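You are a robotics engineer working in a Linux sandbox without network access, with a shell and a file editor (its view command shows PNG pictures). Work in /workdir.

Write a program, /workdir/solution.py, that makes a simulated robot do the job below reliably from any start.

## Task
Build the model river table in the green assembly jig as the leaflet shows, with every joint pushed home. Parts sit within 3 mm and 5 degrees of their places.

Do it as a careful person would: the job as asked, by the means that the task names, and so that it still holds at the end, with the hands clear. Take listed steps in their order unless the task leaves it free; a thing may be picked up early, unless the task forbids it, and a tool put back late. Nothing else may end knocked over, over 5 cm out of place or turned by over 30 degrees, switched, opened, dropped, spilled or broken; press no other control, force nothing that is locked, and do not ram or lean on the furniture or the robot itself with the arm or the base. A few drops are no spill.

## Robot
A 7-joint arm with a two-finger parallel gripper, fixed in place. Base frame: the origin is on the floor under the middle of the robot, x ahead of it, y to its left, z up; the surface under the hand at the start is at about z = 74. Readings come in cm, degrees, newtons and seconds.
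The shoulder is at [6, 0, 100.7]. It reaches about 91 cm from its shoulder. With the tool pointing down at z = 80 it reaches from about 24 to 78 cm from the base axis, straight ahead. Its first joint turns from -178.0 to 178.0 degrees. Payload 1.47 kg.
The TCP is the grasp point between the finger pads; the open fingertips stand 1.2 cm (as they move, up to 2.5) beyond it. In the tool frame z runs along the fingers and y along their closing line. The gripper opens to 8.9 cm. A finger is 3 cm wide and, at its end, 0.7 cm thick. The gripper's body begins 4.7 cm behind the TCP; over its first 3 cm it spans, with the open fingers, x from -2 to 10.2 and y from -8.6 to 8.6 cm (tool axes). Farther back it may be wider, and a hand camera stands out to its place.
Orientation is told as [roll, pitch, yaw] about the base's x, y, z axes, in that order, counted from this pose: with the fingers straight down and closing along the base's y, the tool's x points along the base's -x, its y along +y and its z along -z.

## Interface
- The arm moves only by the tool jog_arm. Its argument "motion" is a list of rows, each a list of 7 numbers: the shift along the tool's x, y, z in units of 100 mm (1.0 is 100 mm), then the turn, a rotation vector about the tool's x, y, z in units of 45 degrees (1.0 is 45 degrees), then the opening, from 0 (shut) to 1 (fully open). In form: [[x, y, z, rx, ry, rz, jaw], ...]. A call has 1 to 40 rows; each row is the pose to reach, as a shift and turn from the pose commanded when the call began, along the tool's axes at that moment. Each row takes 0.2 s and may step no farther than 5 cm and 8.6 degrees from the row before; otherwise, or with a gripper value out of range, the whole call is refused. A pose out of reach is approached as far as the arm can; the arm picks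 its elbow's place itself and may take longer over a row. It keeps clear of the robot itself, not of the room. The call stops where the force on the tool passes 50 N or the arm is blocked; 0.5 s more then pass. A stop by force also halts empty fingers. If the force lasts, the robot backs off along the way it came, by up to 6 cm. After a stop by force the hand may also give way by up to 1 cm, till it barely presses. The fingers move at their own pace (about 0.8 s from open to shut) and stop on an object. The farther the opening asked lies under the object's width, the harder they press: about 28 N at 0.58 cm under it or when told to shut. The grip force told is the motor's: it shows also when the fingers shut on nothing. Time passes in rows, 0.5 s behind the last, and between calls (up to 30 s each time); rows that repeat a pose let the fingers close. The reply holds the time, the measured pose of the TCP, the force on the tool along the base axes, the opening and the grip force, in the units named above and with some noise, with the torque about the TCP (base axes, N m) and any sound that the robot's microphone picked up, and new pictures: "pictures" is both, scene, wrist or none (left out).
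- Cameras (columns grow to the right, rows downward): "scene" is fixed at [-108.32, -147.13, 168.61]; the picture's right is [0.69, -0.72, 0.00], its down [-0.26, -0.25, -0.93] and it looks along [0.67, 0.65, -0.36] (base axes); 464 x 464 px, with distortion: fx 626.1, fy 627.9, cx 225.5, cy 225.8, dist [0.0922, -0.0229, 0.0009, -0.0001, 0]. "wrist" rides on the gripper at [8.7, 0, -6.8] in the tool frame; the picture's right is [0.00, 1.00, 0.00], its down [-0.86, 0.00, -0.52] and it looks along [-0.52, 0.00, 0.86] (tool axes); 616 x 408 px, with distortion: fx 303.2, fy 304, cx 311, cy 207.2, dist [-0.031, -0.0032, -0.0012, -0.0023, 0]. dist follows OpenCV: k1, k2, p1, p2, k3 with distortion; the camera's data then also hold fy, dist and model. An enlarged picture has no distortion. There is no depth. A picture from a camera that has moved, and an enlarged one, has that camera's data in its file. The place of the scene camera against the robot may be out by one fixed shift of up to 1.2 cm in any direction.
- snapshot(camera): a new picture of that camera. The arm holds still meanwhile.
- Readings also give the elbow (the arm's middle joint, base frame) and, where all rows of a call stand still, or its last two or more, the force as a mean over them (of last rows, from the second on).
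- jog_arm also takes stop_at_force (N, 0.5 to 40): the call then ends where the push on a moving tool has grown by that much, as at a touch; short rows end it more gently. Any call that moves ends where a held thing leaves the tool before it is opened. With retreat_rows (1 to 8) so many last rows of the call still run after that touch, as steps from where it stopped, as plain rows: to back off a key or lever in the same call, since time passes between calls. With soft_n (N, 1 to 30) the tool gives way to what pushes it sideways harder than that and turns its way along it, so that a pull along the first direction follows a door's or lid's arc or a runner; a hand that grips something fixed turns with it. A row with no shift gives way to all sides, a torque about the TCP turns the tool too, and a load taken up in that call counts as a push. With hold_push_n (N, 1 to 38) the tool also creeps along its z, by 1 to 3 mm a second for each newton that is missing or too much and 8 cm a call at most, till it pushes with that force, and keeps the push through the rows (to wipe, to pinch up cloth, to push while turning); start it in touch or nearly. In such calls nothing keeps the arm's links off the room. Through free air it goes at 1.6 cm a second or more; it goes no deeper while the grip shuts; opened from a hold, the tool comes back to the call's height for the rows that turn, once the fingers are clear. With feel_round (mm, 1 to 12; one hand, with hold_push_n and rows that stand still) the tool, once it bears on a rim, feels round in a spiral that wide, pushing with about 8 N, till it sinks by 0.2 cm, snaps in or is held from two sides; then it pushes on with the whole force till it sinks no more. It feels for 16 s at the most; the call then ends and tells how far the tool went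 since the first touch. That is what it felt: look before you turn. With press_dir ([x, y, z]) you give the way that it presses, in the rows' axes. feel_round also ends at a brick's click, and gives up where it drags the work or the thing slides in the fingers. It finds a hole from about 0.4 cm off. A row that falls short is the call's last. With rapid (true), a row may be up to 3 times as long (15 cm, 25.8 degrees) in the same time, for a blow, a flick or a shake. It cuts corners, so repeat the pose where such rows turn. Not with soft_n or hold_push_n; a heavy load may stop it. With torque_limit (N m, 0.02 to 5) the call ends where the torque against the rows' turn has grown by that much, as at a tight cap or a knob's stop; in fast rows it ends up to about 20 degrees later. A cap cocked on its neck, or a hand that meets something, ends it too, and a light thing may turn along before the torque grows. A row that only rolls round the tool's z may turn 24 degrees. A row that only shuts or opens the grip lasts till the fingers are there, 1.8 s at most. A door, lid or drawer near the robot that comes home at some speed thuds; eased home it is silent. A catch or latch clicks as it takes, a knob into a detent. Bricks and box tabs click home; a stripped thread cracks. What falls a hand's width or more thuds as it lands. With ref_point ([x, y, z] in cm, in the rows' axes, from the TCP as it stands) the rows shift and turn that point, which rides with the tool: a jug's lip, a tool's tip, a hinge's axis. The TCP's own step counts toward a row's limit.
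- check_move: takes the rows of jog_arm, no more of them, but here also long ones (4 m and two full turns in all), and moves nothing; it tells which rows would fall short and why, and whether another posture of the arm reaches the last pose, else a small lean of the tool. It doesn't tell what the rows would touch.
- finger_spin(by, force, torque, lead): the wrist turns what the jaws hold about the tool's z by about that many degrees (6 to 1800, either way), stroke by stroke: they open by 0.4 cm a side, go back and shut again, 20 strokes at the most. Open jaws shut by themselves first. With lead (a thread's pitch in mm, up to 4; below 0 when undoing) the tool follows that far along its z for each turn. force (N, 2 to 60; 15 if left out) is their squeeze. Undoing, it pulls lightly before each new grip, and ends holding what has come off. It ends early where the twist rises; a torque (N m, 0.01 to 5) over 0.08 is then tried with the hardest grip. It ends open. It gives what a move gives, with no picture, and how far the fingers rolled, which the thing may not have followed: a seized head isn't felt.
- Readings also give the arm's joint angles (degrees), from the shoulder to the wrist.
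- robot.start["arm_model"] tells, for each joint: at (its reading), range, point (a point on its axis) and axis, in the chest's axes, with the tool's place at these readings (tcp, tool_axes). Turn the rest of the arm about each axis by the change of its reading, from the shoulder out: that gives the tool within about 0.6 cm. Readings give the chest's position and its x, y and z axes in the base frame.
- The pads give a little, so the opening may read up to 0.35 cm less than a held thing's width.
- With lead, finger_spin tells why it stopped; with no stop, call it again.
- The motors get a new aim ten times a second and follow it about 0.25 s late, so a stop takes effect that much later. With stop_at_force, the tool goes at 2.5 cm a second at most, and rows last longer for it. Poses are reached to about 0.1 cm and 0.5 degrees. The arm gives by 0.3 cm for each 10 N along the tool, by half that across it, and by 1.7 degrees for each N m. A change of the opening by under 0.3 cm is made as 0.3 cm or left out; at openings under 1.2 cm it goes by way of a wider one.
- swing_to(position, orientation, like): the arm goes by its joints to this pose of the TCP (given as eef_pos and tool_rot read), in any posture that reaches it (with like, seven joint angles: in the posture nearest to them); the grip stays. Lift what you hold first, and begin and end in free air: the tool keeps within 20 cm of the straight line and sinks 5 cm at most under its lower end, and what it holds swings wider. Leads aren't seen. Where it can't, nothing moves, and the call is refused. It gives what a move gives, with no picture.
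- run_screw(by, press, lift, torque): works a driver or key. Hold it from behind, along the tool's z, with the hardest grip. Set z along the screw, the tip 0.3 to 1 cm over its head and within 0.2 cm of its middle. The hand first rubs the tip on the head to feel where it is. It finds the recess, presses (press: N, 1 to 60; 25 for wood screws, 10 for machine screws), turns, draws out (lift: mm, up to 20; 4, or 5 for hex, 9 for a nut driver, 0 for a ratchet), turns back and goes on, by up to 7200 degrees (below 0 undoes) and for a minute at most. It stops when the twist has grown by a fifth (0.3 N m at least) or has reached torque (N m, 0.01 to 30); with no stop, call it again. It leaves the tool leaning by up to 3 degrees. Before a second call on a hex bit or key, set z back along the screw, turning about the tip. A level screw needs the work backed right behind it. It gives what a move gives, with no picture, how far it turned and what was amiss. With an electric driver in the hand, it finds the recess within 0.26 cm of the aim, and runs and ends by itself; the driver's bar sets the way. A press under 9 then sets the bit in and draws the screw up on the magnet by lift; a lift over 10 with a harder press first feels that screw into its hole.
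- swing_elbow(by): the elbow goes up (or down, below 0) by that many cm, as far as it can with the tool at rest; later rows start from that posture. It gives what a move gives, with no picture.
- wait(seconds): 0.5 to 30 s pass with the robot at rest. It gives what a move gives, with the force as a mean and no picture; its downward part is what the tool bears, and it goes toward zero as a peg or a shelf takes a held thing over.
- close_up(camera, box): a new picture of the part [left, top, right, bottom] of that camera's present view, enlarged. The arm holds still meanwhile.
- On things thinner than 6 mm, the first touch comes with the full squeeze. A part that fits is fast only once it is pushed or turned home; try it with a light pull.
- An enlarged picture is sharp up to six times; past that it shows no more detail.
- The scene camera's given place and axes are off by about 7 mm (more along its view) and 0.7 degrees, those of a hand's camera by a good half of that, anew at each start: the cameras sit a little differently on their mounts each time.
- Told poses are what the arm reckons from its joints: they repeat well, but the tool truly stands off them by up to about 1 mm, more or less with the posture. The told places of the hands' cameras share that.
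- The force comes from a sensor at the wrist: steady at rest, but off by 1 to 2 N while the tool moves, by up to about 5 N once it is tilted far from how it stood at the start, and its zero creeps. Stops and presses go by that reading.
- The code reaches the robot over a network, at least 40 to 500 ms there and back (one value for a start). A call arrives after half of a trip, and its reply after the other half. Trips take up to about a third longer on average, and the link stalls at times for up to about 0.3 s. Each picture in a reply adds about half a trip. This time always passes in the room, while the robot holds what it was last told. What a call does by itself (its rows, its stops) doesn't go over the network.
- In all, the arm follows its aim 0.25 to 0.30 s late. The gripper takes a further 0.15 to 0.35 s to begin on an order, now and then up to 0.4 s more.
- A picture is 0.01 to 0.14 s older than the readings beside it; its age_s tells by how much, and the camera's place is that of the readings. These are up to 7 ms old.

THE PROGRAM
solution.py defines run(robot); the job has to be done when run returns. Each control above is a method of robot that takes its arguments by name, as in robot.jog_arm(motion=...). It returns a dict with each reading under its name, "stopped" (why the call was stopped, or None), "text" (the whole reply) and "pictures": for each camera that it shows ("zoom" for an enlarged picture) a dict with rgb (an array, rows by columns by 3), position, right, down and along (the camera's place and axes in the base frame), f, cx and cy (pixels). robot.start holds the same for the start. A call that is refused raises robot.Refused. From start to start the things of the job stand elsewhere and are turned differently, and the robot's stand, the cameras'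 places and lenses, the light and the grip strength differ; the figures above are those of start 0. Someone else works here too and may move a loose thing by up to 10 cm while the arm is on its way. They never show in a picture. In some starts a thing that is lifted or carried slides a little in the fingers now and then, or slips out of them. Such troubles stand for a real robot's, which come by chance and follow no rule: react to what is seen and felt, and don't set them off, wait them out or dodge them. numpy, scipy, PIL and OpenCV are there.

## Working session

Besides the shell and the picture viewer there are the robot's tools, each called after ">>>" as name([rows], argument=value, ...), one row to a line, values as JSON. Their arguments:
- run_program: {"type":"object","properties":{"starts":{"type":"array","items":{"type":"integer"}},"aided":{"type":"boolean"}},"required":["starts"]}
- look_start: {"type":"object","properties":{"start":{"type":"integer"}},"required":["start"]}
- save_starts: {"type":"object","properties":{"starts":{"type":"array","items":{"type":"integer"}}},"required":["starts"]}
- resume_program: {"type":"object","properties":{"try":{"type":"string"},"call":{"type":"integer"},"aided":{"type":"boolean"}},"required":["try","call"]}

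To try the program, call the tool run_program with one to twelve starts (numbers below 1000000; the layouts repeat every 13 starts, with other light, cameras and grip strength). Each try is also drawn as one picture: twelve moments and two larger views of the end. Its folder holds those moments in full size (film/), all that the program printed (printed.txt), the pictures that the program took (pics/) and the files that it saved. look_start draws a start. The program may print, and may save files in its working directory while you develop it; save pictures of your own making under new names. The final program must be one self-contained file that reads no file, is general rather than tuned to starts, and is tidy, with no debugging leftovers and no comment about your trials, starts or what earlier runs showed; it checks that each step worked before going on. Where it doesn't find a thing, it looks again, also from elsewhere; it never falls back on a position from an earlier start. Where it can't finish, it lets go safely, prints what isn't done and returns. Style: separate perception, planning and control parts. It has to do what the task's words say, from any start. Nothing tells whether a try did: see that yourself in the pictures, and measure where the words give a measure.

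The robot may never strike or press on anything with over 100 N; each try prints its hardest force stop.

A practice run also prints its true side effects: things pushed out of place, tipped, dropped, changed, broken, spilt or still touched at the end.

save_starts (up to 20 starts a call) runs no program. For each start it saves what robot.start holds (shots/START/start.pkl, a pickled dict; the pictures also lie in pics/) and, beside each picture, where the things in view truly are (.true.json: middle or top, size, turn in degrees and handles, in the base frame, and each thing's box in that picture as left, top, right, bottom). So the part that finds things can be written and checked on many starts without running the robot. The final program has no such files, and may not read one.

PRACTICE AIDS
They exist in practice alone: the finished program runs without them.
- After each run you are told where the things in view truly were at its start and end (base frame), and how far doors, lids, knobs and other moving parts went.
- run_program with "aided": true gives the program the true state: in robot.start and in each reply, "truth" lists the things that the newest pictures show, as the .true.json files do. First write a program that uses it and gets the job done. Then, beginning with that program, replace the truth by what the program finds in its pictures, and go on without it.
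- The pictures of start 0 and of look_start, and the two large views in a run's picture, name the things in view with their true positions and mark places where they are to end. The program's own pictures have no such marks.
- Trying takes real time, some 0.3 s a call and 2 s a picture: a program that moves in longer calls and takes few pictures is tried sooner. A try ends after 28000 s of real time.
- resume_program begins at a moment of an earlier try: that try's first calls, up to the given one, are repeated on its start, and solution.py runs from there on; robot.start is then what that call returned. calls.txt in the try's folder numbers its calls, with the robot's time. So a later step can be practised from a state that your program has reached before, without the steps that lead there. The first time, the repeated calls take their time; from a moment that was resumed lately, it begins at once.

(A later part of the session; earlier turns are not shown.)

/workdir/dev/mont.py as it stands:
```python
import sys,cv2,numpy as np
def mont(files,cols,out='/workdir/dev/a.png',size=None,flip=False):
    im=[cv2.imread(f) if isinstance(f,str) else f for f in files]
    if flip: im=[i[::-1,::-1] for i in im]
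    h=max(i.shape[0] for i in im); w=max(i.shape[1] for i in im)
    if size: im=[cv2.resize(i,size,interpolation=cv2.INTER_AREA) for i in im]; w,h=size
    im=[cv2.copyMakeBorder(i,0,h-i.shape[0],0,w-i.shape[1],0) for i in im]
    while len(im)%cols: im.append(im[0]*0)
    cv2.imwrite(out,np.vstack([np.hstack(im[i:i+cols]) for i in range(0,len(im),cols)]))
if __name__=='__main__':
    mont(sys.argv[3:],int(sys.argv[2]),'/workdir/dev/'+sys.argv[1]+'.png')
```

```bash
cd /workdir; cat src/60_arm.py src/65_eye.py src/70_hand.py
```

```text
# ======================================================================================
# Control
# ======================================================================================

class Arm:
    """Sends moves to the robot and keeps track of the commanded pose, `aim`."""

    def __init__(self, robot):
        self.robot = robot
        self.kinematics = Kinematics(robot.start)
        self.reading = robot.start
        self.aim = self.pose
        self.opening = min(FULL_GAP, self.gap)

    @property
    def pose(self):
        rotation = Rotation.from_euler("xyz", self.reading["tool_rot"], degrees=True).as_matrix()
        return make_pose(self.reading["eef_pos"], rotation) @ FINGERS_DOWN

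    @property
    def gap(self):
        return self.reading["finger_gap"]

    def send(self, poses, **options):
        """One call, with a row for each pose. Tells whether it ran to its end."""
        back = invert(self.aim)
        rows = [np.r_[twist_of(back @ pose) / [10, 10, 10, 45, 45, 45], self.opening / FULL_GAP].tolist() for pose in poses]
        self.reading = self.robot.jog_arm(motion=rows, **{"pictures": "none", **options})
        distance, angle = difference(self.pose, poses[-1])
        ended = not self.reading["stopped"] and distance < 1.5 and angle < 4
        self.aim = poses[-1] if ended else self.nearest_on([self.aim] + poses)
        ended or log("stopped:", self.reading["stopped"], distance, angle, self.reading["contact_force"], self.gap)
        return ended

    def nearest_on(self, poses):
        """A stopped call leaves the aim on the rows' line, as far along as the tool got."""
        line, reached = [pose for a, b in zip(poses, poses[1:]) for pose in [a] + between(a, b, 0.05, 0.5)], self.pose
        nearest = min(line, key=lambda pose: np.dot(difference(pose, reached), (1, 0.1)))
        return nearest if np.dot(difference(nearest, reached), (1, 0.1)) < 0.5 else reached

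    def follow(self, poses, **options):
        """Goes through the poses, in as many calls as that takes."""
        batch = []
        for pose in poses:
            if len(batch) == 40 or (batch and difference(self.aim, pose)[1] > 150):
                if not self.send(batch, **options):
                    return False
                batch = []
            batch.append(pose)
        return self.send(batch, **options)

    def rest(self, rows=2, **options):
        return self.send([self.aim] * rows, **options)

    def set_opening(self, gap):
        if gap != self.opening:
            self.opening = gap
            self.rest(1)
            self.rest(2)

    def swing(self, goal):
        """Goes by the joints, into the posture with the elbow above the line to the hand; tells whether the arm could."""
        joints = self.kinematics.posture(goal)
        if joints is None:
            return False
        angles = Rotation.from_matrix((goal @ FINGERS_DOWN)[:3, :3]).as_euler("xyz", degrees=True)
        try:
            self.reading = self.robot.swing_to(position=goal[:3, 3].tolist(), orientation=angles.tolist(), like=joints.tolist())
        except self.robot.Refused:
            return False
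        self.aim = self.pose if self.reading["stopped"] else goal
        return not self.reading["stopped"]

    def raise_elbow(self, allowed):
        """Rows let the elbow stray aside; beyond the allowed angle it is brought back. Tells whether nothing stopped that."""
        joints = self.kinematics.posture(self.aim)
        if joints is not None and np.abs(wrap(joints - self.reading["joint angles"])).max() > allowed:
            np.abs(wrap(joints - self.reading["joint angles"])).max() > 40 and log("swing by", joints - self.reading["joint angles"])
            self.swing(self.aim)
        return not self.reading["stopped"]


class Eye:
    """Takes pictures with the hand camera and measures things in them."""

    def __init__(self, arm):
        self.arm = arm
        self.mount_error = np.eye(4)
        self.mount_readings = []    # how far the camera's told place on the tool lies from the usual one
        self.tint = bench_tint(self.shot(arm.robot.start["pictures"]["wrist"]))

    def shot(self, picture, enlarged=False):
        if not enlarged:
            self.mount_readings.append(twist_of(invert(self.arm.pose @ CAMERA_MOUNT) @ told_pose(picture)))
        mount = CAMERA_MOUNT @ pose_of(np.median(self.mount_readings, axis=0))
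        return Shot(picture, self.mount_error, self.arm.gap, mount, enlarged)

    def look(self):
        self.arm.rest(3, pictures="wrist")
        return self.shot(self.arm.reading["pictures"]["wrist"])

    def enlarge(self, wide, pixel, factor):
        size = np.array(wide.rgb.shape[1::-1], float)
        corner = np.clip(pixel - size / factor / 2, 0, size - size / factor)
        reply = self.arm.robot.close_up(camera="wrist", box=np.r_[corner, corner + size / factor].tolist())
        return self.shot(reply["pictures"]["zoom"], enlarged=True)

    def details(self, wide, points, most):
        """Enlarged pictures that between them show most of the points."""
        pixels, depth = wide.project(points)
        factor = np.clip(np.median(depth) / wide.focal[0] / 0.018, 2, 6)
        half = np.array(wide.rgb.shape[1::-1]) / factor / 2 * 0.92
        shots, left = [], pixels
        while len(shots) < most and len(left) > 0.08 * len(pixels):
            middles = np.concatenate([left[::5] + half * offset for offset in ((0, 0), (0, 0.8), (0, -0.8), (0.8, 0), (-0.8, 0))])
            inside = (np.abs(left - middles[:, None]) < half).all(2)
            chosen = inside[inside.sum(1).argmax()]
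            shots.append(self.enlarge(wide, (left[chosen].min(0) + left[chosen].max(0)) / 2, factor))
            left = left[~chosen]
        return shots

    def photograph(self, things, others, most=3, wide=None):
        """The present view, and enlarged pictures of what it shows of the things."""
        wide = wide or self.look()
        points = np.concatenate([carry(thing.pose, thing.kind.shape.points[visible_edges(thing.kind.shape, thing.pose, wide, occluding(others, thing))])
                                 for thing in things])
        return [wide] + (self.details(wide, points, most) if len(points) >= 8 else [])


class Hand:
    """Moves the hand, and the part in it, among the things on the bench."""
    STRETCH = 13                # rows of a long way after which the elbow and the hold are checked
    NUDGES = ((0, 0), (0, 0), (0.1, 0), (-0.1, 0), (0, 0.1), (0, -0.1), (0.17, 0.12), (-0.17, -0.12), (0.17, -0.12), (-0.17, 0.12))
    # Where a wedge is tried next if it lands on the stretcher: at least this far outward, and this far sideways.
    WEDGE_TRIES = [(outward, sideways) for outward, aside in ((-0.19, 0), (-0.15, 0), (-0.11, 0), (-0.07, 0.05), (-0.03, 0.1), (0.02, 0.05), (0.08, 0.15))
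                   for sideways in ((0, aside, -aside) if aside else (0,))]

    def __init__(self, arm, eye, planner):
        self.arm, self.eye, self.planner, self.world = arm, eye, planner, planner.world
        self.held = None        # the part in the fingers,
        self.hold = None        # its pose in the tool's frame,
        self.width = 0.0        # its width between them,
        self.origin = None      # the pose that it was taken from,
        self.clarity = 0.0      # and the best support that pictures of this hold have had

    def move(self, poses, **options):
        """Tells whether the move ran to its end."""
        ended = self.arm.follow(poses, **options)
        self.check_hold(ended)
        return ended

    def line(self, goal, step, **options):
        return self.move(between(self.arm.aim, goal, step), **options)

    def check_hold(self, ended=True):
        if self.held is None:
            return
        if not ended:
            self.arm.rest(3)
        self.held.pose = self.arm.pose @ self.hold
        if self.arm.gap < 0.5 * self.width:
            thing, self.held = self.held, None
            thing.lost = True
            self.withdraw()
            raise Trouble(f"the {thing.kind.name} slipped out of the fingers")

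    def travel(self, goal):
        gap, load = (self.width, load_boxes(self.held.kind, self.hold)) if self.held else (self.arm.opening, None)
        route = self.planner.route(self.arm.aim, goal, gap, self.world.obstacles(self.held), load)
        if route is None:
            raise Trouble("there is no clear way")
        across, down = route
        for first in range(0, len(across), self.STRETCH):
            ended = self.move(across[first:first + self.STRETCH]) and self.arm.raise_elbow(15 if across[first + self.STRETCH:] else 2)
            self.check_hold(ended)
            if not ended:
                raise Trouble("a move was stopped on the way")
        if not self.move(down):
            raise Trouble("a move was stopped on the way down")

    def withdraw(self, distance=4.0):
        """Backs out along the fingers, or else straight up, as far as there is room."""
        start, obstacles = self.arm.aim, self.world.obstacles(self.held)
        ways = [between(start, goal, 1.0) for goal in (backed(start, distance), shift(z=distance) @ start, backed(start, distance / 2))]
        self.move(max(ways, key=lambda way: min(0.08, *(self.planner.room(pose, self.arm.gap, obstacles) for pose in way))))

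    def take(self, thing, grip, opening):
        """Takes a part and lifts it a little."""
        arm, goal, name = self.arm, thing.pose @ grip.tool, thing.kind.name
        arm.set_opening(opening)
        self.travel(backed(goal, 4))
        arrived = self.line(goal, 0.5, stop_at_force=8)
        if arrived and thing.kind is WEDGE and lowest_point(hand_boxes(grip.width).at(goal)) < lowest_point(thing.boxes) + 0.3:
            self.line(shift(z=-0.3) @ goal, 0.1, stop_at_force=3)       # it lies so flat that the fingertips feel for the bench
        fit = refit(thing, [self.eye.look()], self.world.others(thing), IN_PLACE, 0.4)
        log("at grip", name, grip.cost, opening, arrived, twist_of(invert(goal) @ arm.pose), fit.support, fit.weakest, twist_of(invert(thing.pose) @ fit.pose))
        if arrived and fit.support > 0.4:
            arm.set_opening(0)
            log("shut", arm.gap, grip.width, arm.reading["gripper_force"], arm.reading["contact_force"])
            if -0.45 < arm.gap - grip.width < opening - grip.width - 0.2:
                return self.lift(thing, grip)
            arm.set_opening(opening)
        if fit.support > 0.4:
            thing.misses += 2 * (goal @ shift(z=fingertip(grip.width)),)
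        self.withdraw()
        thing.lost = True
        raise Trouble(f"the fingers missed the {name}")

    def lift(self, thing, grip):
        """Lifts a gripped part a little; if it can't be seen there, or has nearly slid out, it is put back."""
        arm, start = self.arm, self.arm.aim
        self.held, self.width, self.origin, self.clarity = thing, arm.gap, thing.pose, 0.0
        self.hold = invert(arm.pose) @ thing.pose @ grip.settling
        unsettled = between(self.hold, invert(arm.pose) @ thing.pose, 5, 4)
        planned = bite(thing.kind, grip.shut, grip.width)
        self.line(shift(z=2.0) @ start, 0.5, stop_at_force=20)
        if self.measure_hold(unsettled) and bite(thing.kind, invert(self.hold), self.width) > min(0.6, 0.6 * planned, planned - 0.35):
            return
        self.line(start, 0.15, stop_at_force=4)
        self.release()
        thing.lost = True
        thing.misses += (start @ shift(z=fingertip(grip.width)),)
        raise Trouble(f"the {thing.kind.name} is not held well")

    def measure_hold(self, likely=()):
        """Finds how the part sits in the fingers, trying the likely holds too; tells whether the pictures showed it."""
        thing, wide = self.held, self.eye.look()
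        self.check_hold()
        thing.pose, others = wide.tool @ self.hold, self.world.others(thing)
        shots = self.eye.photograph([thing], others, wide=wide)
        least = np.clip(0.77 * self.clarity, 0.45, 0.62)
        fit = fit_held(thing, wide.tool, shots, others, least, [wide.tool @ hold for hold in likely])
        keep("hold", thing, self.world, shots, fit)
        log("hold", twist_of(invert(wide.tool) @ fit.pose @ invert(self.hold)), fit.support, fit.weakest)
        if not fit.sound or fit.support < least:
            return False
        thing.pose, self.hold, self.clarity = fit.pose, invert(wide.tool) @ fit.pose, max(self.clarity, fit.support)
        return True

    def lower(self, poses, force, step=0.15):
        """Takes the held part through the poses, till it meets something."""
        tools = [self.arm.aim] + [pose @ invert(self.hold) for pose in poses]
        return self.move([tool for a, b in zip(tools, tools[1:]) for tool in between(a, b, step, 0.5)], stop_at_force=force)

    def release(self):
        thing, obstacles = self.held, self.world.obstacles(self.held)
        self.held = None
        self.arm.set_opening(self.planner.opening(self.arm.aim, self.width, obstacles, (0.9, 0.6, 0.45)) or self.width + 0.6)
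        self.withdraw()
        return thing

    def confirm_hold(self, step, seat):
        if not (self.measure_hold() and self.planner.can_fit(step, seat, invert(self.hold), self.width, self.world.obstacles(self.held), -0.1)):
            raise Trouble(f"the {step.kind.name} has shifted in the fingers")

    def insert(self, step, seat):
        """Takes the held part to its joint, puts it in and lets it go."""
        self.travel(self.world.target(step, seat, step.hover) @ invert(self.hold))
        if not (self.start_wedge if step.kind is WEDGE else self.sink)(step, seat):
            raise Trouble(f"the {step.kind.name} does not go into its joint")
        self.held.step, self.held.seat = step, seat
        if step.spread:
            self.lower([shift(*self.world.outward(step) * step.spread) @ seat], 4, 0.1)
            self.arm.rest(3)
            log("spread", twist_of(invert(self.world.jig.pose) @ self.arm.pose @ self.hold), self.arm.reading["contact_force"])
            self.held.pose = shift(*self.world.outward(step) * min(step.spread, 0.08)) @ seat
        if self.world.lean and len(self.world.fitted(WALNUT)) == 2:
            self.world.set_lean(0.0)
            self.lower([self.held.seat], 6, 0.1)
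        self.release()

    def sink(self, step, seat):
        """Lowers the held part into its joint; where it meets the rim, it tries again a little aside."""
        world = self.world
        for nudge in self.NUDGES:
            self.confirm_hold(step, seat)
            lowest = release_height(step, invert(self.hold), self.width)
            aside = shift(*world.jig.pose[:3, :2] @ nudge)
            way = [aside @ pose for pose in world.way_in(step, seat, lowest - step.overtravel)]
            self.lower(way[:1], 5, 0.5)
            self.arm.rest(2)
            log("hover", nudge, twist_of(invert(way[0]) @ self.arm.pose @ self.hold))
            self.lower(way[1:], 4)
            height = self.height_over(seat) - lowest
            log("down", height, twist_of(invert(way[-1]) @ self.held.pose), self.arm.reading["contact_force"])
            if height > 0.15 and self.measure_hold():
                height = self.height_over(seat) - lowest
            if 0.15 < height < min(0.9, step.entry - 0.3):
                self.lower([shift(z=-height - step.overtravel) @ self.held.pose], step.push, 0.1)
                height = self.height_over(seat) - lowest
                log("pushed", height, twist_of(invert(way[-1]) @ self.held.pose), self.arm.reading["contact_force"])
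            if height < min(0.9, step.entry - 0.3):
                self.held.pose = shift(z=-lowest) @ self.held.pose
                return True
            self.lower([pose for pose in way[::-1] if pose[2, 3] > self.held.pose[2, 3] + 0.2] + [shift(z=0.7) @ way[0]], 15, 0.4)
        return False

    def start_wedge(self, step, seat):
        """Lowers a wedge till its tip is just past the floor of the leg's notch; it is let go there and pressed afterwards.

        The tip feels its way outward over that floor, so that it passes close to the leg's face. Farther
        out or deeper down, the stiff fingers would force the joint open and the wedge would drop too far.
        """
        world, tries = self.world, list(self.WEDGE_TRIES)
        outward, sideways = tries.pop(0)
        while tries and outward < 0.25:
            self.confirm_hold(step, seat)
            aside = world.outward(step) * outward + world.jig.pose[:3, 1] * sideways
            over = shift(*aside) @ shift(z=step.entry + 0.5) @ world.target(step, seat)
            self.lower([over], 5, 0.5)
            self.trim(over)
            start = self.arm.aim
            log("wedge over", outward, sideways, twist_of(invert(world.jig.pose) @ self.arm.pose @ self.hold), self.arm.reading["contact_force"])
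            ended = self.line(shift(z=0.5 - self.height_over(seat)) @ start, 0.15, stop_at_force=3)
            self.check_hold(ended=False)
            log("wedge down", ended, twist_of(invert(world.jig.pose) @ self.arm.pose @ self.hold), self.arm.reading["contact_force"])
            if ended and self.height_over(seat) < 0.7:
                return True
            if self.height_over(seat) > 1.4:
                least, sideways = tries.pop(0)
                outward = max(outward, least)
            else:
                outward += 0.035
            self.line(shift(z=1.0) @ start, 0.4)
        return False

    def trim(self, pose):
        """Brings the held part's lower end exactly to where this pose has it.

        The arm stops only on a grid of poses; leaning the part a little shifts that grid against its end.
        """
        trials = []
        for direction in (None, 0, 180, 90, 270, 45, 225, 135, 315, 22, 202, 112, 292):
            lean = np.eye(4) if direction is None else turn(*0.5 * turn(z=direction)[:3, 0])
            self.move([pose @ lean @ invert(self.hold)] * 3)
            trials.append((np.linalg.norm(self.held.pose[:2, 3] - pose[:2, 3]), self.arm.pose))
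            if trials[-1][0] < 0.025:
                break
        log("trim", np.array([trial[0] for trial in trials]))
        self.move([min(trials, key=lambda trial: trial[0])[1]] * 3)

    def height_over(self, seat):
        return self.held.middle[2] - carry(seat, self.held.kind.shape.centre)[2]

    def set_down(self, pose):
        self.travel(shift(z=2.0) @ pose @ invert(self.hold))
        seen = self.measure_hold()
        if self.lower([shift(z=1.5) @ pose], 5, 0.5):
            self.lower([shift(z=-0.2) @ pose], 4)
        self.held.pose = pose
        self.release().lost = not seen

    def set_down_here(self):
        """Lowers the held part till something bears it, and lets it go."""
        self.lower([shift(z=BENCH - 0.2 - lowest_point(self.held.boxes)) @ self.held.pose], 4, 0.3)
        self.release()

    def park(self):
        self.travel(self.planner.overhead(self.arm.aim))

    def drag(self, thing, tool, way):
        """Sets the shut fingers on a loose part and draws it over the bench."""
        arm = self.arm
        arm.set_opening(0)
        self.travel(shift(z=1.5) @ tool)
        thing.lost = True
        if not self.line(shift(z=-1.0) @ tool, 0.15, stop_at_force=3):
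            log("touch", twist_of(invert(tool) @ arm.pose), arm.reading["contact_force"])
            self.line(way @ arm.aim, 0.5, hold_push_n=4, press_dir=(-arm.aim[2, :3]).tolist())
            log("dragged", twist_of(invert(way @ tool) @ arm.pose), arm.reading["contact_force"])
            arm.aim, thing.pose = arm.pose, way @ thing.pose
        self.line(shift(z=3) @ arm.aim, 0.5)

    def press(self, thing, force):
        """Presses a fitted part home with the shut fingers, where it stands highest."""
        tops, homes = (carry(pose, thing.step.pads) for pose in (thing.pose, thing.seat))
        for pad in np.argsort(homes[:, 2] - tops[:, 2]):
            height, tool = tops[pad, 2] - homes[pad, 2], self.planner.choose_press(thing, tops[pad])
            if height > 0.12 and tool is not None:
                self.arm.set_opening(0)
                self.travel(shift(z=1.5) @ tool)
                self.line(shift(z=-height - thing.step.overtravel - 0.1) @ tool, 0.1, stop_at_force=force)
                log("pressed", height, self.arm.pose[2, 3] - tool[2, 3], self.arm.reading["contact_force"])
                self.line(shift(z=3) @ tool, 0.5)
```

```bash
cd /workdir; cat src/75_scout.py src/80_job.py src/90_run.py; cat dev/mk.sh dev/build.sh dev/x_dev.py dev/x_state.py
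```

```text
class Scout:
    """Takes the camera to where it can see things, and keeps the world's record of them true."""
    ON_THE_BENCH = {FOOT: 2, RAIL: 1, STRETCHER: 1, BEARER: 2, WALNUT: 2, RIVER: 1, HOLDER: 1}
    SAFE_HEIGHT = BENCH + 39

    def __init__(self, hand):
        self.hand, self.arm, self.eye, self.planner, self.world = hand, hand.arm, hand.eye, hand.planner, hand.world

    def overviews(self, azimuths, radius=55):
        """Pictures from high above the bench, in those of these directions from the shoulder that the arm can take."""
        arm = self.arm
        for azimuth in azimuths:
            point = carry(shift(*arm.kinematics.shoulder[:2], BENCH) @ turn(z=azimuth), (radius, -10, 0))
            goal = view_pose(point, 51, azimuth - 90, 15)
            if self.visit(goal) if arm.aim[2, 3] < self.SAFE_HEIGHT - 0.5 else arm.swing(goal):
                yield self.eye.look()

    def sweep(self, radius, offsets):
        return list(self.overviews(self.arm.kinematics.polar(self.world.jig.pose)[1] + np.array(offsets), radius))

    def find_jig(self):
        start = self.arm.kinematics.polar(self.arm.aim)[1]
        for shot in self.overviews(start + np.array([0, 25, -25, 50, -50, 75, -75, 100, -100])):
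            if found := identify(PlanView([shot], self.eye.tint, shot.eye, 45), {JIG: 1}, [], calibrated=False):
                return found[0]
        raise Trouble("the jig is nowhere to be seen")

    def survey(self):
        """Finds the jig, the leaflet and the parts, and measures how the camera sits on the hand."""
        arm, world, eye = self.arm, self.world, self.eye
        arm.set_opening(FULL_GAP)
        self.hand.line(shift(z=max(0, self.SAFE_HEIGHT - arm.aim[2, 3])) @ arm.aim, 3.0)
        jig = world.jig = self.find_jig()
        plan = PlanView(self.sweep(55, range(-54, 73, 18)), eye.tint, jig.middle, 72)
        jig.pose = (identify(plan, {JIG: 1}, [], calibrated=False) or [jig])[0].pose
        jig.pose = max(jig.pose, jig.pose @ turn(z=180), key=lambda pose: pose[:2, 1] @ jig.middle[:2])
        self.take_stock(plan, calibrated=False)
        self.calibrate()
        for shot in plan.shots:
            shot.pose = shot.told @ eye.mount_error
        self.take_stock(plan, calibrated=True)
        for radius in (53, 42):
            if self.missing():
                plan.shots += self.sweep(radius, range(-81, 100, 18))
                self.take_stock(plan, calibrated=True)
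        if self.missing():
            raise Trouble("not found: " + ", ".join(kind.name for kind in self.missing()))
        world.clutter = find_clutter(plan, world.things)
        world.set_bounds()

    def missing(self):
        counts = {kind: count - len(self.world.loose(kind)) for kind, count in self.ON_THE_BENCH.items()}
        return {kind: count for kind, count in counts.items() if count}

    def take_stock(self, plan, calibrated):
        """Lists afresh what the pictures show round the jig."""
        world = self.world
        world.things = [world.jig] + find_leaflet(plan, world.jig.pose)
        while found := identify(plan, self.missing(), world.things, calibrated):
            world.things += found
        for holder in world.loose(HOLDER):
            world.things += holder_contents(plan.shots, holder, self.eye.tint)

    def calibrate(self):
        """Looks at the jig's four screws from all round, with the jig now to the left and now to the right."""
        jig, eye, views = self.world.jig, self.eye, []
        azimuth, screws = self.arm.kinematics.polar(jig.pose)[1], carry(jig.pose, JIG_SCREWS)
        for turned, distance in ((0, 24), (27, 28), (-14, 22)):
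            for yaw, pitch, ahead, aside in ((45, 0, 0, 10), (45, 15, -4, -10), (135, 22, 0, -10), (135, -10, 3, 10),
                                             (225, 22, -4, 10), (225, -10, 3, -10), (315, 0, 3, -10), (315, 15, 0, 10)):
                point = jig.pose[:3, 3] + carry(turn(z=azimuth + yaw + turned), (ahead, aside, 0))
                if self.visit(view_pose(point, distance, azimuth + yaw + turned, pitch)):
                    wide = eye.look()
                    shots = [(eye.enlarge(wide, wide.project(screws[screw])[0], 6), screw) for screw in np.nonzero(wide.sees(screws))[0]]
                    crosses = [(shot, screw, screw_cross(shot, screws[screw], eye.tint)) for shot, screw in shots]
                    views.append([cross for cross in crosses if cross[2] is not None])
            if sum(map(len, views)) >= 20:
                mount_error, pose, misses = calibrate(views, jig.pose)
                log("calibration", np.median(eye.mount_readings, axis=0), [len(view) for view in views], twist_of(mount_error), twist_of(pose), np.percentile(misses, [50, 80, 100]))
                if (misses < 0.04).sum() >= 19:
                    eye.mount_error, jig.pose, jig.seat = mount_error, pose, pose
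                    return
        raise Trouble("the camera could not be measured against the jig")

    def visit(self, pose):
        """Goes to a view pose, if there is room there and a way to it, and spreads the fingers so that they hide little."""
        arm, obstacles = self.arm, self.world.obstacles()
        if (pose is None or min(self.planner.room(pose, gap, obstacles) for gap in (arm.opening, FULL_GAP)) < 0.5
                or not self.planner.route(arm.aim, pose, arm.opening, obstacles)):
            return False
        self.hand.travel(pose)
        arm.set_opening(FULL_GAP)
        return True

    def sight(self, thing, grip):
        """Measures a loose part closely, from above the grip that is meant for it; in doubt also from elsewhere."""
        goal, others = thing.pose @ grip.tool, self.world.others(thing)
        poses = [self.planner.raised(backed(goal, back), goal[2, 3] + height) for back, height in ((4, 8), (8, 12), (12, 17))]
        if not (any(self.visit(raised[0]) for raised in poses if raised) or any(map(self.visit, self.planner.best_views(thing, 3)))):
            raise Trouble(f"there is no view of the {thing.kind.name}")
        shots = self.eye.photograph([thing], others)
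        fit = fit_loose(thing, shots, others)
        if fit.support > 0.3 and (fit.support < 0.55 or fit.weakest < 0.4):
            log("doubt", thing.kind.name, twist_of(invert(thing.pose) @ fit.pose), fit.support, fit.weakest)
            shots += self.photograph([thing], self.planner.best_views(thing, 2))
            fit = fit_loose(thing, shots, others)
        keep("sight", thing, self.world, shots, fit)
        log("sight", thing.kind.name, twist_of(invert(thing.pose) @ fit.pose), fit.support, fit.weakest)
        if not fit.sound:
            thing.lost = True
            raise Trouble(f"the {thing.kind.name} is not where it was")
        thing.pose = fit.pose

    def photograph(self, things, poses):
        return [shot for pose in poses if self.visit(pose) for shot in self.eye.photograph(things, self.world.others())]

    def inspect(self, things):
        """Measures fitted parts, a single one from two sides, several from four; in doubt it looks again."""
        world = self.world
        corners = np.concatenate([thing.boxes.corners() for thing in things])
        middle, size = (corners.min(0) + corners.max(0)) / 2, np.ptp(corners, axis=0).max()
        outer = carry(invert(world.jig.pose), middle)[0]
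        views = (((-40, -25), (35, -30), (145, -30), (220, -25)) if len(things) > 1 else ((225, -5), (140, -15)) if outer > 3
                 else ((-45, -5), (40, -15)) if outer < -3 else ((-55, -5), (235, -15)))
        shots = self.photograph(things, [self.planner.viewpoint(middle, 15 + 0.4 * size, pitch, heading(world.jig.pose[:3, 0]) + facing)
                                         for facing, pitch in views])
        if world.lean or (world.fitted(WALNUT) and not world.fitted(RIVER)):
            self.measure_lean(shots)
        fits = []
        for thing in things:
            fit, seen = fit_in_place(thing, shots, world.others(thing)), shots
            if not shows_home(fit, thing) or fit.spread[:3].max() > 0.06:
                log("doubt", thing.kind.name, twist_of(invert(thing.seat) @ fit.pose), fit.support, fit.weakest, fit.seen, fit.spread)
                seen = shots + self.photograph([thing], self.planner.best_views(thing, 2))
                fit = fit_in_place(thing, seen, world.others(thing))
            keep("inspect", thing, world, seen, fit)
            log("inspect", thing.kind.name, twist_of(invert(world.jig.pose) @ fit.pose @ invert(thing.seat) @ world.jig.pose @ shift(*(thing.step.seat @ shift(*thing.kind.shape.centre))[:3, 3])) - np.r_[(thing.step.seat @ shift(*thing.kind.shape.centre))[:3, 3], 0, 0, 0], fit.support, fit.weakest, fit.seen, fit.spread[:3].max())
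            thing.pose = fit.pose if fit.sound else thing.pose
            fits.append(fit)
        return fits

    def measure_lean(self, shots):
        """Finds from the bearers how far the trestle has tipped."""
        world, bearers, trials = self.world, self.world.fitted(BEARER), []
        for lean in (0, -2, 2, -4, 4):
            world.set_lean(lean)
            fits = [refit(bearer, shots, world.others(bearer), IN_PLACE, 0.4) for bearer in bearers]
            trials.append((sum(fit.support * fit.weakest for fit in fits), fits))
        fits = max(trials, key=lambda trial: trial[0])[1]
        rises = [np.sign(fit.pose[:3, 0] @ world.jig.pose[:3, 1]) * fit.pose[:3, 0] @ world.jig.pose[:3, 2] for fit in fits if fit.sound]
        world.set_lean(np.degrees(np.mean(rises)) if rises and len(world.fitted(WALNUT)) == 1 else 0.0)
        log("lean", world.lean, np.degrees(rises), np.array([trial[0] for trial in trials]))
        for bearer, fit in zip(bearers, fits):
            bearer.pose = fit.pose if fit.sound else bearer.pose

    def search(self, thing):
        """Looks for a lost thing round where it was last, then over the whole bench."""
        world = self.world
        self.look_round(thing.middle)
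        for radius in (55, 42):
            if not thing.lost:
                return
            shots = self.sweep(radius, range(-81, 100, 18))
            space = SpaceView(shots, self.eye.tint, thing.kind.material, world.others(thing), world.worth_searching, world.jig.middle, 72, 0.7)
            for _ in range(3):
                places = space.places(thing.kind.shape)
                if thing.lost and places and places[0][0] > 0.35:
                    point = carry(places[0][1], thing.kind.shape.centre)
                    log("overview", radius, places[0][0], point)
                    space.clear(point, 6)
                    self.look_round(point)
        if thing.lost:
            raise Trouble(f"the {thing.kind.name} is nowhere to be seen")

    def look_round(self, point):
        """Looks at a place from all sides, for whatever is lost."""
        point = np.r_[point[:2], BENCH + 2]
        shots = [self.eye.look() for pose in self.planner.views_round(point, 6) if self.visit(pose)]
        self.check_loose(shots, point)
        for thing in sorted(self.world.things, key=lambda thing: thing.kind is not HOLDER):
            if thing.lost:
                self.recognise(thing, shots, point)

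    def recognise(self, thing, shots, point):
        """If the pictures seem to show a lost thing near the point, it is measured from close by."""
        world, others = self.world, self.world.others(thing)
        places = SpaceView(shots, self.eye.tint, thing.kind.material, others, world.worth_searching, point, 25, 0.4).places(thing.kind.shape)
        fits = fit_anyhow(thing, world.likely_poses(thing), places, shots, others)
        keep("search", thing, world, shots, fits[0] if fits else Fit(thing.pose))
        log("search", thing.kind.name, len(shots), [round(place[0], 2) for place in places[:1]], np.array([fit.support for fit in fits[:8]]))
        if not fits or fits[0].support < 0.4:
            return
        found = Thing(thing.kind, fits[0].pose)
        world.things.append(found)
        try:
            shots = self.photograph([found], self.planner.best_views(found, 3))
        finally:
            world.things.remove(found)
        fit = best_first([fit_loose(Thing(thing.kind, fit.pose), shots, others) for fit in fits[:6]])[0]
        keep("found", thing, world, shots, fit)
        log("found", twist_of(fit.pose @ shift(*thing.kind.shape.centre)), fit.pose[2, :3], fit.support, fit.weakest)
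        if fit.sound and fit.weakest > 0.22:
            world.put(thing, fit.pose)

    def check_loose(self, shots, point):
        """Loose things near the point may have been knocked: those that the pictures don't show are lost."""
        for thing in self.world.others():
            if thing.seat is None and thing.kind is not LEAFLET and thing.boxes.gap_to(Boxes.spanning([[point, point]]), 18) < 18:
                fit = fit_loose(thing, shots, self.world.others(thing))
                log("loose", thing.kind.name, fit.support, fit.weakest, fit.seen, difference(fit.pose, thing.pose)[0])
                thing.lost = is_missing(fit)
                thing.pose = fit.pose if fit.sound else thing.pose


# ======================================================================================
# The job
# ======================================================================================

class Job:
    """Works through the leaflet; after a setback it looks again and goes on from what it finds."""
    SETBACKS = 10               # at one step
    MOVES = 8                   # of one part from place to place on the bench

    def __init__(self, robot):
        self.world = World()
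        arm = Arm(robot)
        self.planner = Planner(arm.kinematics, self.world)
        self.hand = Hand(arm, Eye(arm), self.planner)
        self.scout = Scout(self.hand)
        self.review_due = False     # all fitted parts have to be looked over before the work goes on

    def build(self):
        """Tells whether the table was finished."""
        setbacks = collections.Counter()
        while max(setbacks.values(), default=0) < self.SETBACKS:
            try:
                if not self.advance():
                    return True
                checkpoint(self)
            except Exception as error:
                setbacks[len(self.world.open_steps())] += 1
                print(f"Setback: {error}.")
                isinstance(error, Trouble) or log(traceback.format_exc()[-1500:])
                checkpoint(self)
        return False

    def wind_up(self):
        """Sets down whatever is still held, and takes the hand clear of the bench."""
        hand = self.hand
        for action in (self.put_away, hand.set_down_here, hand.park):
            try:
                if hand.held or action == hand.park:
                    action()
            except Exception as error:
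                print(f"Setback: {error}.")

    def advance(self):
        """Does the next thing that is due; tells whether there was one."""
        world, steps = self.world, self.world.open_steps()
        lost = [thing for thing in world.things if thing.lost]
        if world.area is None:
            self.scout.survey()
        elif self.hand.held:
            self.put_away()
        elif lost:
            self.scout.search(lost[0])
        elif steps and (seated := world.find_seated()):
            thing, thing.step, thing.seat = seated
            self.review_due = True
        elif self.review_due and world.fitted():
            self.secure(world.fitted())
            self.review_due = False
        elif not steps:
            return False
        elif thing := self.planner.hemmed_in():
            self.relocate(thing)
        else:
            self.fit(world.next_step())
        return True

    def fit(self, step):
        """Fits a part for the step, or else moves what has to be moved before it can."""
        world, planner = self.world, self.planner
        parts = sorted(world.loose(step.kind), key=lambda thing: planner.kinematics.polar(thing.pose)[0])
        for thing in parts:
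            if choice := planner.choose_grip(thing, step):
                log("==== step", self.world.steps.index(step), step.kind.name, "t", self.hand.arm.reading["time_s"])
                self.scout.sight(thing, choice[0])
                if choice := planner.choose_grip(thing, step):
                    grip, opening, seat = choice
                    self.hand.take(thing, grip, opening)
                    self.review_due = True
                    self.hand.insert(step, seat)
                    self.secure([thing] + (world.fitted(BEARER) if step.kind is WALNUT else []))
                    self.review_due = step.kind in (STRETCHER, WEDGE, RIVER) or (step.kind is BEARER and not world.loose(BEARER))
                    return
        parts = world.blocking(step) or parts
        for thing in parts:
            clasp = planner.choose_clasp(thing)
            firm = clasp and not thing.misses and bite(thing.kind, clasp[0].shut, clasp[0].width) > min(0.7, 0.6 * thing.kind.shape.size.min())
            if not firm and thing.moves < self.MOVES // 2 and (drag := planner.choose_drag(thing)):
                log("==== drag", thing.kind.name, drag[1][:2, 3], drag[0][:3, 2], "t", self.hand.arm.reading["time_s"])
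                thing.moves += 1
                return self.hand.drag(thing, *drag)
            if clasp:
                return self.relocate(thing)
        for thing in parts:
            if neighbour := planner.in_the_way(thing):
                return self.relocate(neighbour, away_from=[thing])
        parts[0].lost, parts[0].misses = True, ()
        raise Trouble(f"the hand can't get at the {step.kind.name}")

    def relocate(self, thing, away_from=()):
        log("==== relocate", thing.kind.name, "t", self.hand.arm.reading["time_s"])
        thing.moves += 1
        self.scout.sight(thing, self.planner.choose_clasp(thing)[0])
        clasp = self.planner.choose_clasp(thing)
        if clasp is None or thing.moves > self.MOVES:
            raise Trouble(f"the {thing.kind.name} can't be brought to where it can be taken")
        log("clasp", clasp[0].cost, clasp[1], (thing.pose @ clasp[0].tool)[:3, 2], clasp[0].tool[:3, 3])
        self.hand.take(thing, *clasp)
        self.put_away(away_from)

    def put_away(self, away_from=()):
        """Sets the held part down where it can be taken for its step."""
        hand = self.hand
        spot = self.planner.choose_spot(hand.held, hand.hold, hand.width, away_from)
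        log("spot", None if spot is None else twist_of(spot))
        hand.set_down(hand.origin if spot is None else spot)

    def secure(self, things):
        """Checks that fitted parts are home, presses those that stand proud, and gives up those that are out."""
        for thing, fit in zip(things, self.scout.inspect(things)):
            for effort in (1, 1, 1.5, 2, 2.5):
                if not (fit.sound and stands_proud(thing)) or (effort > 1 and is_home(thing)):
                    break
                self.hand.press(thing, effort * thing.step.push)
                fit, = self.scout.inspect([thing])
            if is_missing(fit) or not is_home(thing):
                self.world.loosen(thing)
                thing.lost = not fit.sound
                raise Trouble(f"the {thing.kind.name} is not in its seat")


def run(robot):
    job = Job(robot)
    finished = job.build()
    job.wind_up()
    if finished:
        print("The table is built, and every part was seen in its seat.")
    else:
        print("Not done:", ", ".join(f"fitting a {step.kind.name}" for step in job.world.open_steps()) or "the last check")
#!/bin/bash
# mk.sh [checkpoint]
cd /workdir; dev/build.sh dev/x_state.py dev/x_dev.py
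[ -n "$1" ] && sed -i "s#^RESUME = None#RESUME = '/workdir/runs/$1.pkl'#" solution.py
grep -n '^RESUME' solution.py
#!/bin/bash
cd /workdir; cat src/[0-9]*.py $@ > solution.py; python3 -c "import ast;ast.parse(open('solution.py').read())"; wc -l solution.py
_N = [0, 0]
import builtins
def print(*a, **k):
    if __name__ not in ('lib', '__main__'):
        with open('log.txt', 'a') as h: builtins.print(*a, **k, file=h)
        if not str(a[0]).startswith(('Setback', 'The table', 'Not done', 'cpu', 'RESULT')): return
    builtins.print(*a, **k)
def log(*a):
    print(*[round(float(x), 2) if isinstance(x, (float, np.floating)) else x for x in a])
def keep(tag, thing, world, shots, fit):
    _N[0] += 1
    if tag == 'inspect' and shots is _LAST[0]: shots = _LAST[1]
    else: _LAST[:] = [shots, _N[0]]
    dump(dict(thing=thing, pose=fit.pose, world=world, shots=shots), f'k{_N[0]:03d}_{tag}_{thing.kind.name.replace(" ", "")}.pkl', world)
    print(f'[k{_N[0]}]', end=' ')
_LAST = [None, 0]
_CALLS = [0]
class Counting:
    def __init__(self, robot): self._r = robot
    def __getattr__(self, n):
        v = getattr(self._r, n)
        if n in ('jog_arm', 'swing_to', 'close_up', 'snapshot', 'check_move', 'wait'):
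            def f(**k):
                r = v(**k)
                _CALLS[0] += 1
                return r
            return f
        return v
def checkpoint(job):
    dump(job, f'c{_CALLS[0]:04d}.pkl', job.world, job.hand.arm.robot)
    print(f'[c{_CALLS[0]}]')
RESUME = None
_run, _Job = run, Job
def run(robot):
    global Job
    robot = Counting(robot)
    if RESUME:
        job = undump(RESUME, robot); job.hand.arm.reading = robot.start; _CALLS[0] = int(RESUME[-8:-4])
        def Job(robot):
            global Job
            Job = _Job
            return job
    _Job.SETBACKS = 4
    _run(robot)
    import resource; print('cpu', round(time.process_time()), 'MB', resource.getrusage(0).ru_maxrss//1024)


import pickle, os, sys, time, traceback, types
np.set_printoptions(precision=2, suppress=True, linewidth=200)
KINDS = {k.name: k for k in (FOOT, RAIL, LEG, STRETCHER, WEDGE, BEARER, WALNUT, RIVER, JIG, HOLDER, LEAFLET)}
_G = globals()
class _P(pickle.Pickler):
    def persistent_id(self, o):
        if isinstance(o, Kind): return ('kind', o.name)
        if o is getattr(self, 'robot', self): return ('robot',)
        if isinstance(o, type) and _G.get(o.__name__) is o and o.__module__ == _G['__name__']: return ('class', o.__name__)
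        if isinstance(o, Step): return ('step', self.steps.index(o))
        if isinstance(o, dict) and 'eef_pos' in o: return ('reading', [(k, v) for k, v in o.items() if k in ('eef_pos', 'tool_rot', 'finger_gap', 'time_s', 'contact_force')])
        if isinstance(o, Shot): return ('shot', {k: v for k, v in vars(o).items() if k != '_blurred'})
class _U(pickle.Unpickler):
    def persistent_load(self, i):
        if i[0] == 'shot':
            s = Shot.__new__(Shot); s.__dict__.update(i[1]); s._blurred = {}; return s
        return {'kind': lambda: KINDS[i[1]], 'robot': lambda: self.robot, 'class': lambda: _G[i[1]], 'step': lambda: self.steps[i[1]], 'reading': lambda: dict(i[1])}[i[0]]()
def dump(obj, f, world, robot=None):
    with open(f, 'wb') as h:
        p = _P(h); p.steps = world.steps
        if robot is not None: p.robot = robot
        p.dump(obj)
def undump(f, robot=None):
    u = _U(open(f, 'rb')); u.robot = robot; u.steps = leaflet_steps(); return u.load()
```

```bash
cd /workdir; cat dev/lib.py | head -30; cat dev/show.py; cat dev/t57.py; cat dev/thover.py; ls runs | tail -30; ls runs/040_start52/*stretcher* 
```

```text
import glob,sys,pickle,time
sys.path.insert(0,'/workdir/dev')
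exec(''.join(open(f).read() for f in sorted(glob.glob('/workdir/src/[0-9]*.py'))+['/workdir/dev/x_state.py']))
from mont import mont
np.set_printoptions(precision=3,suppress=True,linewidth=160)
X11=pose_of([0.189,0.375,-0.101,0.3,-0.11,-0.222])
def pk(f): return list(pickle.load(open(f,'rb'))['pictures'].values())[0]
def LS(n,ids,run='007_start11'): return [Shot(pk(f'/workdir/runs/{run}/{n}_{i}.pkl'),X11,8.88) for i in ids]
def draw(shot,items,occ=(),sc=1):
    im=np.ascontiguousarray(cv2.resize(shot.rgb[...,::-1],None,fx=sc,fy=sc,interpolation=cv2.INTER_CUBIC))
    for shape,pose in items:
        v=visible_edges(shape,pose,shot,occ)
        for p in shot.project(carry(pose,shape.points[v]))[0]:
            cv2.circle(im,tuple(int(round(x)) for x in ((p+.5)*sc-.5)*16),12,(255,255,0),-1,cv2.LINE_AA,4)
    return im
def edge_report(shape,pose,shots,occ=(),sym=True):
    rows={}
    for shot in shots:
        v=visible_edges(shape,pose,shot,occ)
        if v.sum()<8: continue
        m=match_edges(shape,pose,np.eye(4),shot,v,0.08)
        tan={tuple(p):t for p,t in zip(shape.points,shape.tangents)}
        for p,o,s,sl in zip(m.points,m.offsets,m.strengths,m.slopes):
            t=tan[tuple(p)]; ax=np.argmax(np.abs(t))
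            if abs(t[ax])<0.999: key=('slant',)
            else: key=('xyz'[ax],)+tuple(np.round(np.abs(np.delete(p,ax)),2))
            k=np.argmin(np.abs(o)+10*(s<0.2))
            sg=np.sign(p+1e-9)
            if s[k]>0.2 and abs(o[k])<0.12: rows.setdefault(key,[]).append((*(sl[:3]*sg),o[k]))
    for k,r in sorted(rows.items(),key=str):
# show.py RUN COLS k[:i,j]... [-n no overlay] [-w wide only]
from lib import *
def load_k(run,k):
    d=undump(glob.glob(f'/workdir/runs/{run}/k{int(k):03d}_*')[0])
    if isinstance(d['shots'],int): d['shots']=undump(glob.glob(f"/workdir/runs/{run}/k{d['shots']:03d}_*")[0])['shots']
    return d
if __name__=='__main__':
    run,cols=sys.argv[1],int(sys.argv[2]); ims=[]
    for a in sys.argv[3:]:
        if a[0]=='-': continue
        k,_,idx=a.partition(':'); d=load_k(run,k); t=d['thing']
        shots=[d['shots'][int(i)] for i in idx.split(',')] if idx else [s for s in d['shots'] if not('-w' in sys.argv and s.enlarged)]
        for s in shots: ims.append(draw(s,[] if '-n' in sys.argv else [(t.kind.shape,d['pose'])],occluding(d['world'].others(t),t)))
    mont(ims,cols)
from show import *
d=load_k('040_start57',35); w=d['world']; t=d['thing']
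j=undump('/workdir/runs/040_start57/c0507.pkl')
pl=Planner(j.planner.kinematics,w)
tool=d['shots'][0].tool; hold=invert(tool)@d['pose']; width=5.61
held=Grip(0,invert(hold),width); kind=LEG
print(twist_of(held.tool), held.tool[:3,2], bite(kind,held.tool,width))
for tips,att in rests(kind,held.tool):
    lying=Thing(kind,on_bench(kind,att,t.middle))
    print(tips,att[2,:3],lowest_point(hand_boxes(width).at(lying.pose@held.tool))-BENCH)
    onward=[g for g in clasps(lying,askew=False) if rests(kind,g.shut)[0][0]<tips]
    print(len(onward), len(list(itertools.islice(pl.free_spots(t,att,()),200))))
from show import *
import re
from multiprocessing import Pool
def one(a):
    run,k,out=a
    d=load_k(run,k); w=d['world']; t=d['thing']; t.pose=d['pose']
    st=[x for x in w.things if x.kind is STRETCHER][0]
    f=refit(st,d['shots'],w.others(st),IN_PLACE,0.4)
    sg=np.sign(carry(invert(st.pose),t.middle)[0]); p=(sg*10.7,0,2.2); J=invert(w.jig.pose)
    a,b=carry(J@st.pose,p),carry(J@f.pose,p)
    return f'{run} {k} was {a} change {b-a} {f.support:.2f} {f.weakest:.2f} {f.seen:.0f} {f.spread[1]:.3f} {out}'
jobs=[]
for r in sorted(glob.glob('/workdir/runs/03[89]_*')+glob.glob('/workdir/runs/040_*')):
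    L=open(r+'/log.txt').read()
    for part in L.split('==== ')[1:]:
        if re.match(r'step [67]',part) and 'wedge over' in part:
            k=re.findall(r'\[k(\d+)\] hold',part[:part.index('wedge over')])[-1]
            out=' '.join(('T' if a=='True' else 'top' if float(b.split()[2])>7 else 'f') for a,b in re.findall(r'wedge down (\w+) \[(.*?)\]',part)[:7])
            jobs.append((r.split('/')[-1],k,out))
with Pool(8) as p:
    for s in p.imap(one,jobs): print(s)
038_start32
038_start33
038_start35
038_start36
038_start37
038_start38
039_start31
039_start37
039_start39
039_start40
039_start41
039_start42
039_start43
039_start45
039_start46
039_start47
039_start48
039_start49
040_start50
040_start51
040_start52
040_start53
040_start54
040_start55
040_start56
040_start57
040_start58
040_start59
040_start60
040_start61
runs/040_start52/k021_sight_stretcher.pkl
runs/040_start52/k022_hold_stretcher.pkl
runs/040_start52/k023_search_stretcher.pkl
runs/040_start52/k024_found_stretcher.pkl
runs/040_start52/k030_sight_stretcher.pkl
runs/040_start52/k031_hold_stretcher.pkl
runs/040_start52/k032_hold_stretcher.pkl
runs/040_start52/k033_sight_stretcher.pkl
runs/040_start52/k034_hold_stretcher.pkl
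runs/040_start52/k035_hold_stretcher.pkl
runs/040_start52/k036_sight_stretcher.pkl
runs/040_start52/k037_hold_stretcher.pkl
runs/040_start52/k038_hold_stretcher.pkl
runs/040_start52/k039_inspect_stretcher.pkl
runs/040_start52/k045_inspect_stretcher.pkl
runs/040_start52/k069_inspect_stretcher.pkl
runs/040_start52/k093_inspect_stretcher.pkl
runs/040_start52/k104_inspect_stretcher.pkl
runs/040_start52/k105_search_stretcher.pkl
runs/040_start52/k106_search_stretcher.pkl
runs/040_start52/k107_found_stretcher.pkl
runs/040_start52/k113_sight_stretcher.pkl
runs/040_start52/k114_hold_stretcher.pkl
runs/040_start52/k115_hold_stretcher.pkl
runs/040_start52/k116_sight_stretcher.pkl
runs/040_start52/k117_hold_stretcher.pkl
runs/040_start52/k118_hold_stretcher.pkl
runs/040_start52/k119_sight_stretcher.pkl
runs/040_start52/k120_hold_stretcher.pkl
runs/040_start52/k121_hold_stretcher.pkl
runs/040_start52/k122_inspect_stretcher.pkl
runs/040_start52/k128_inspect_stretcher.pkl
runs/040_start52/k146_inspect_stretcher.pkl
runs/040_start52/k157_inspect_stretcher.pkl
runs/040_start52/k171_inspect_stretcher.pkl
runs/040_start52/k187_inspect_stretcher.pkl
runs/040_start52/k226_inspect_stretcher.pkl
runs/040_start52/k247_inspect_stretcher.pkl
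```

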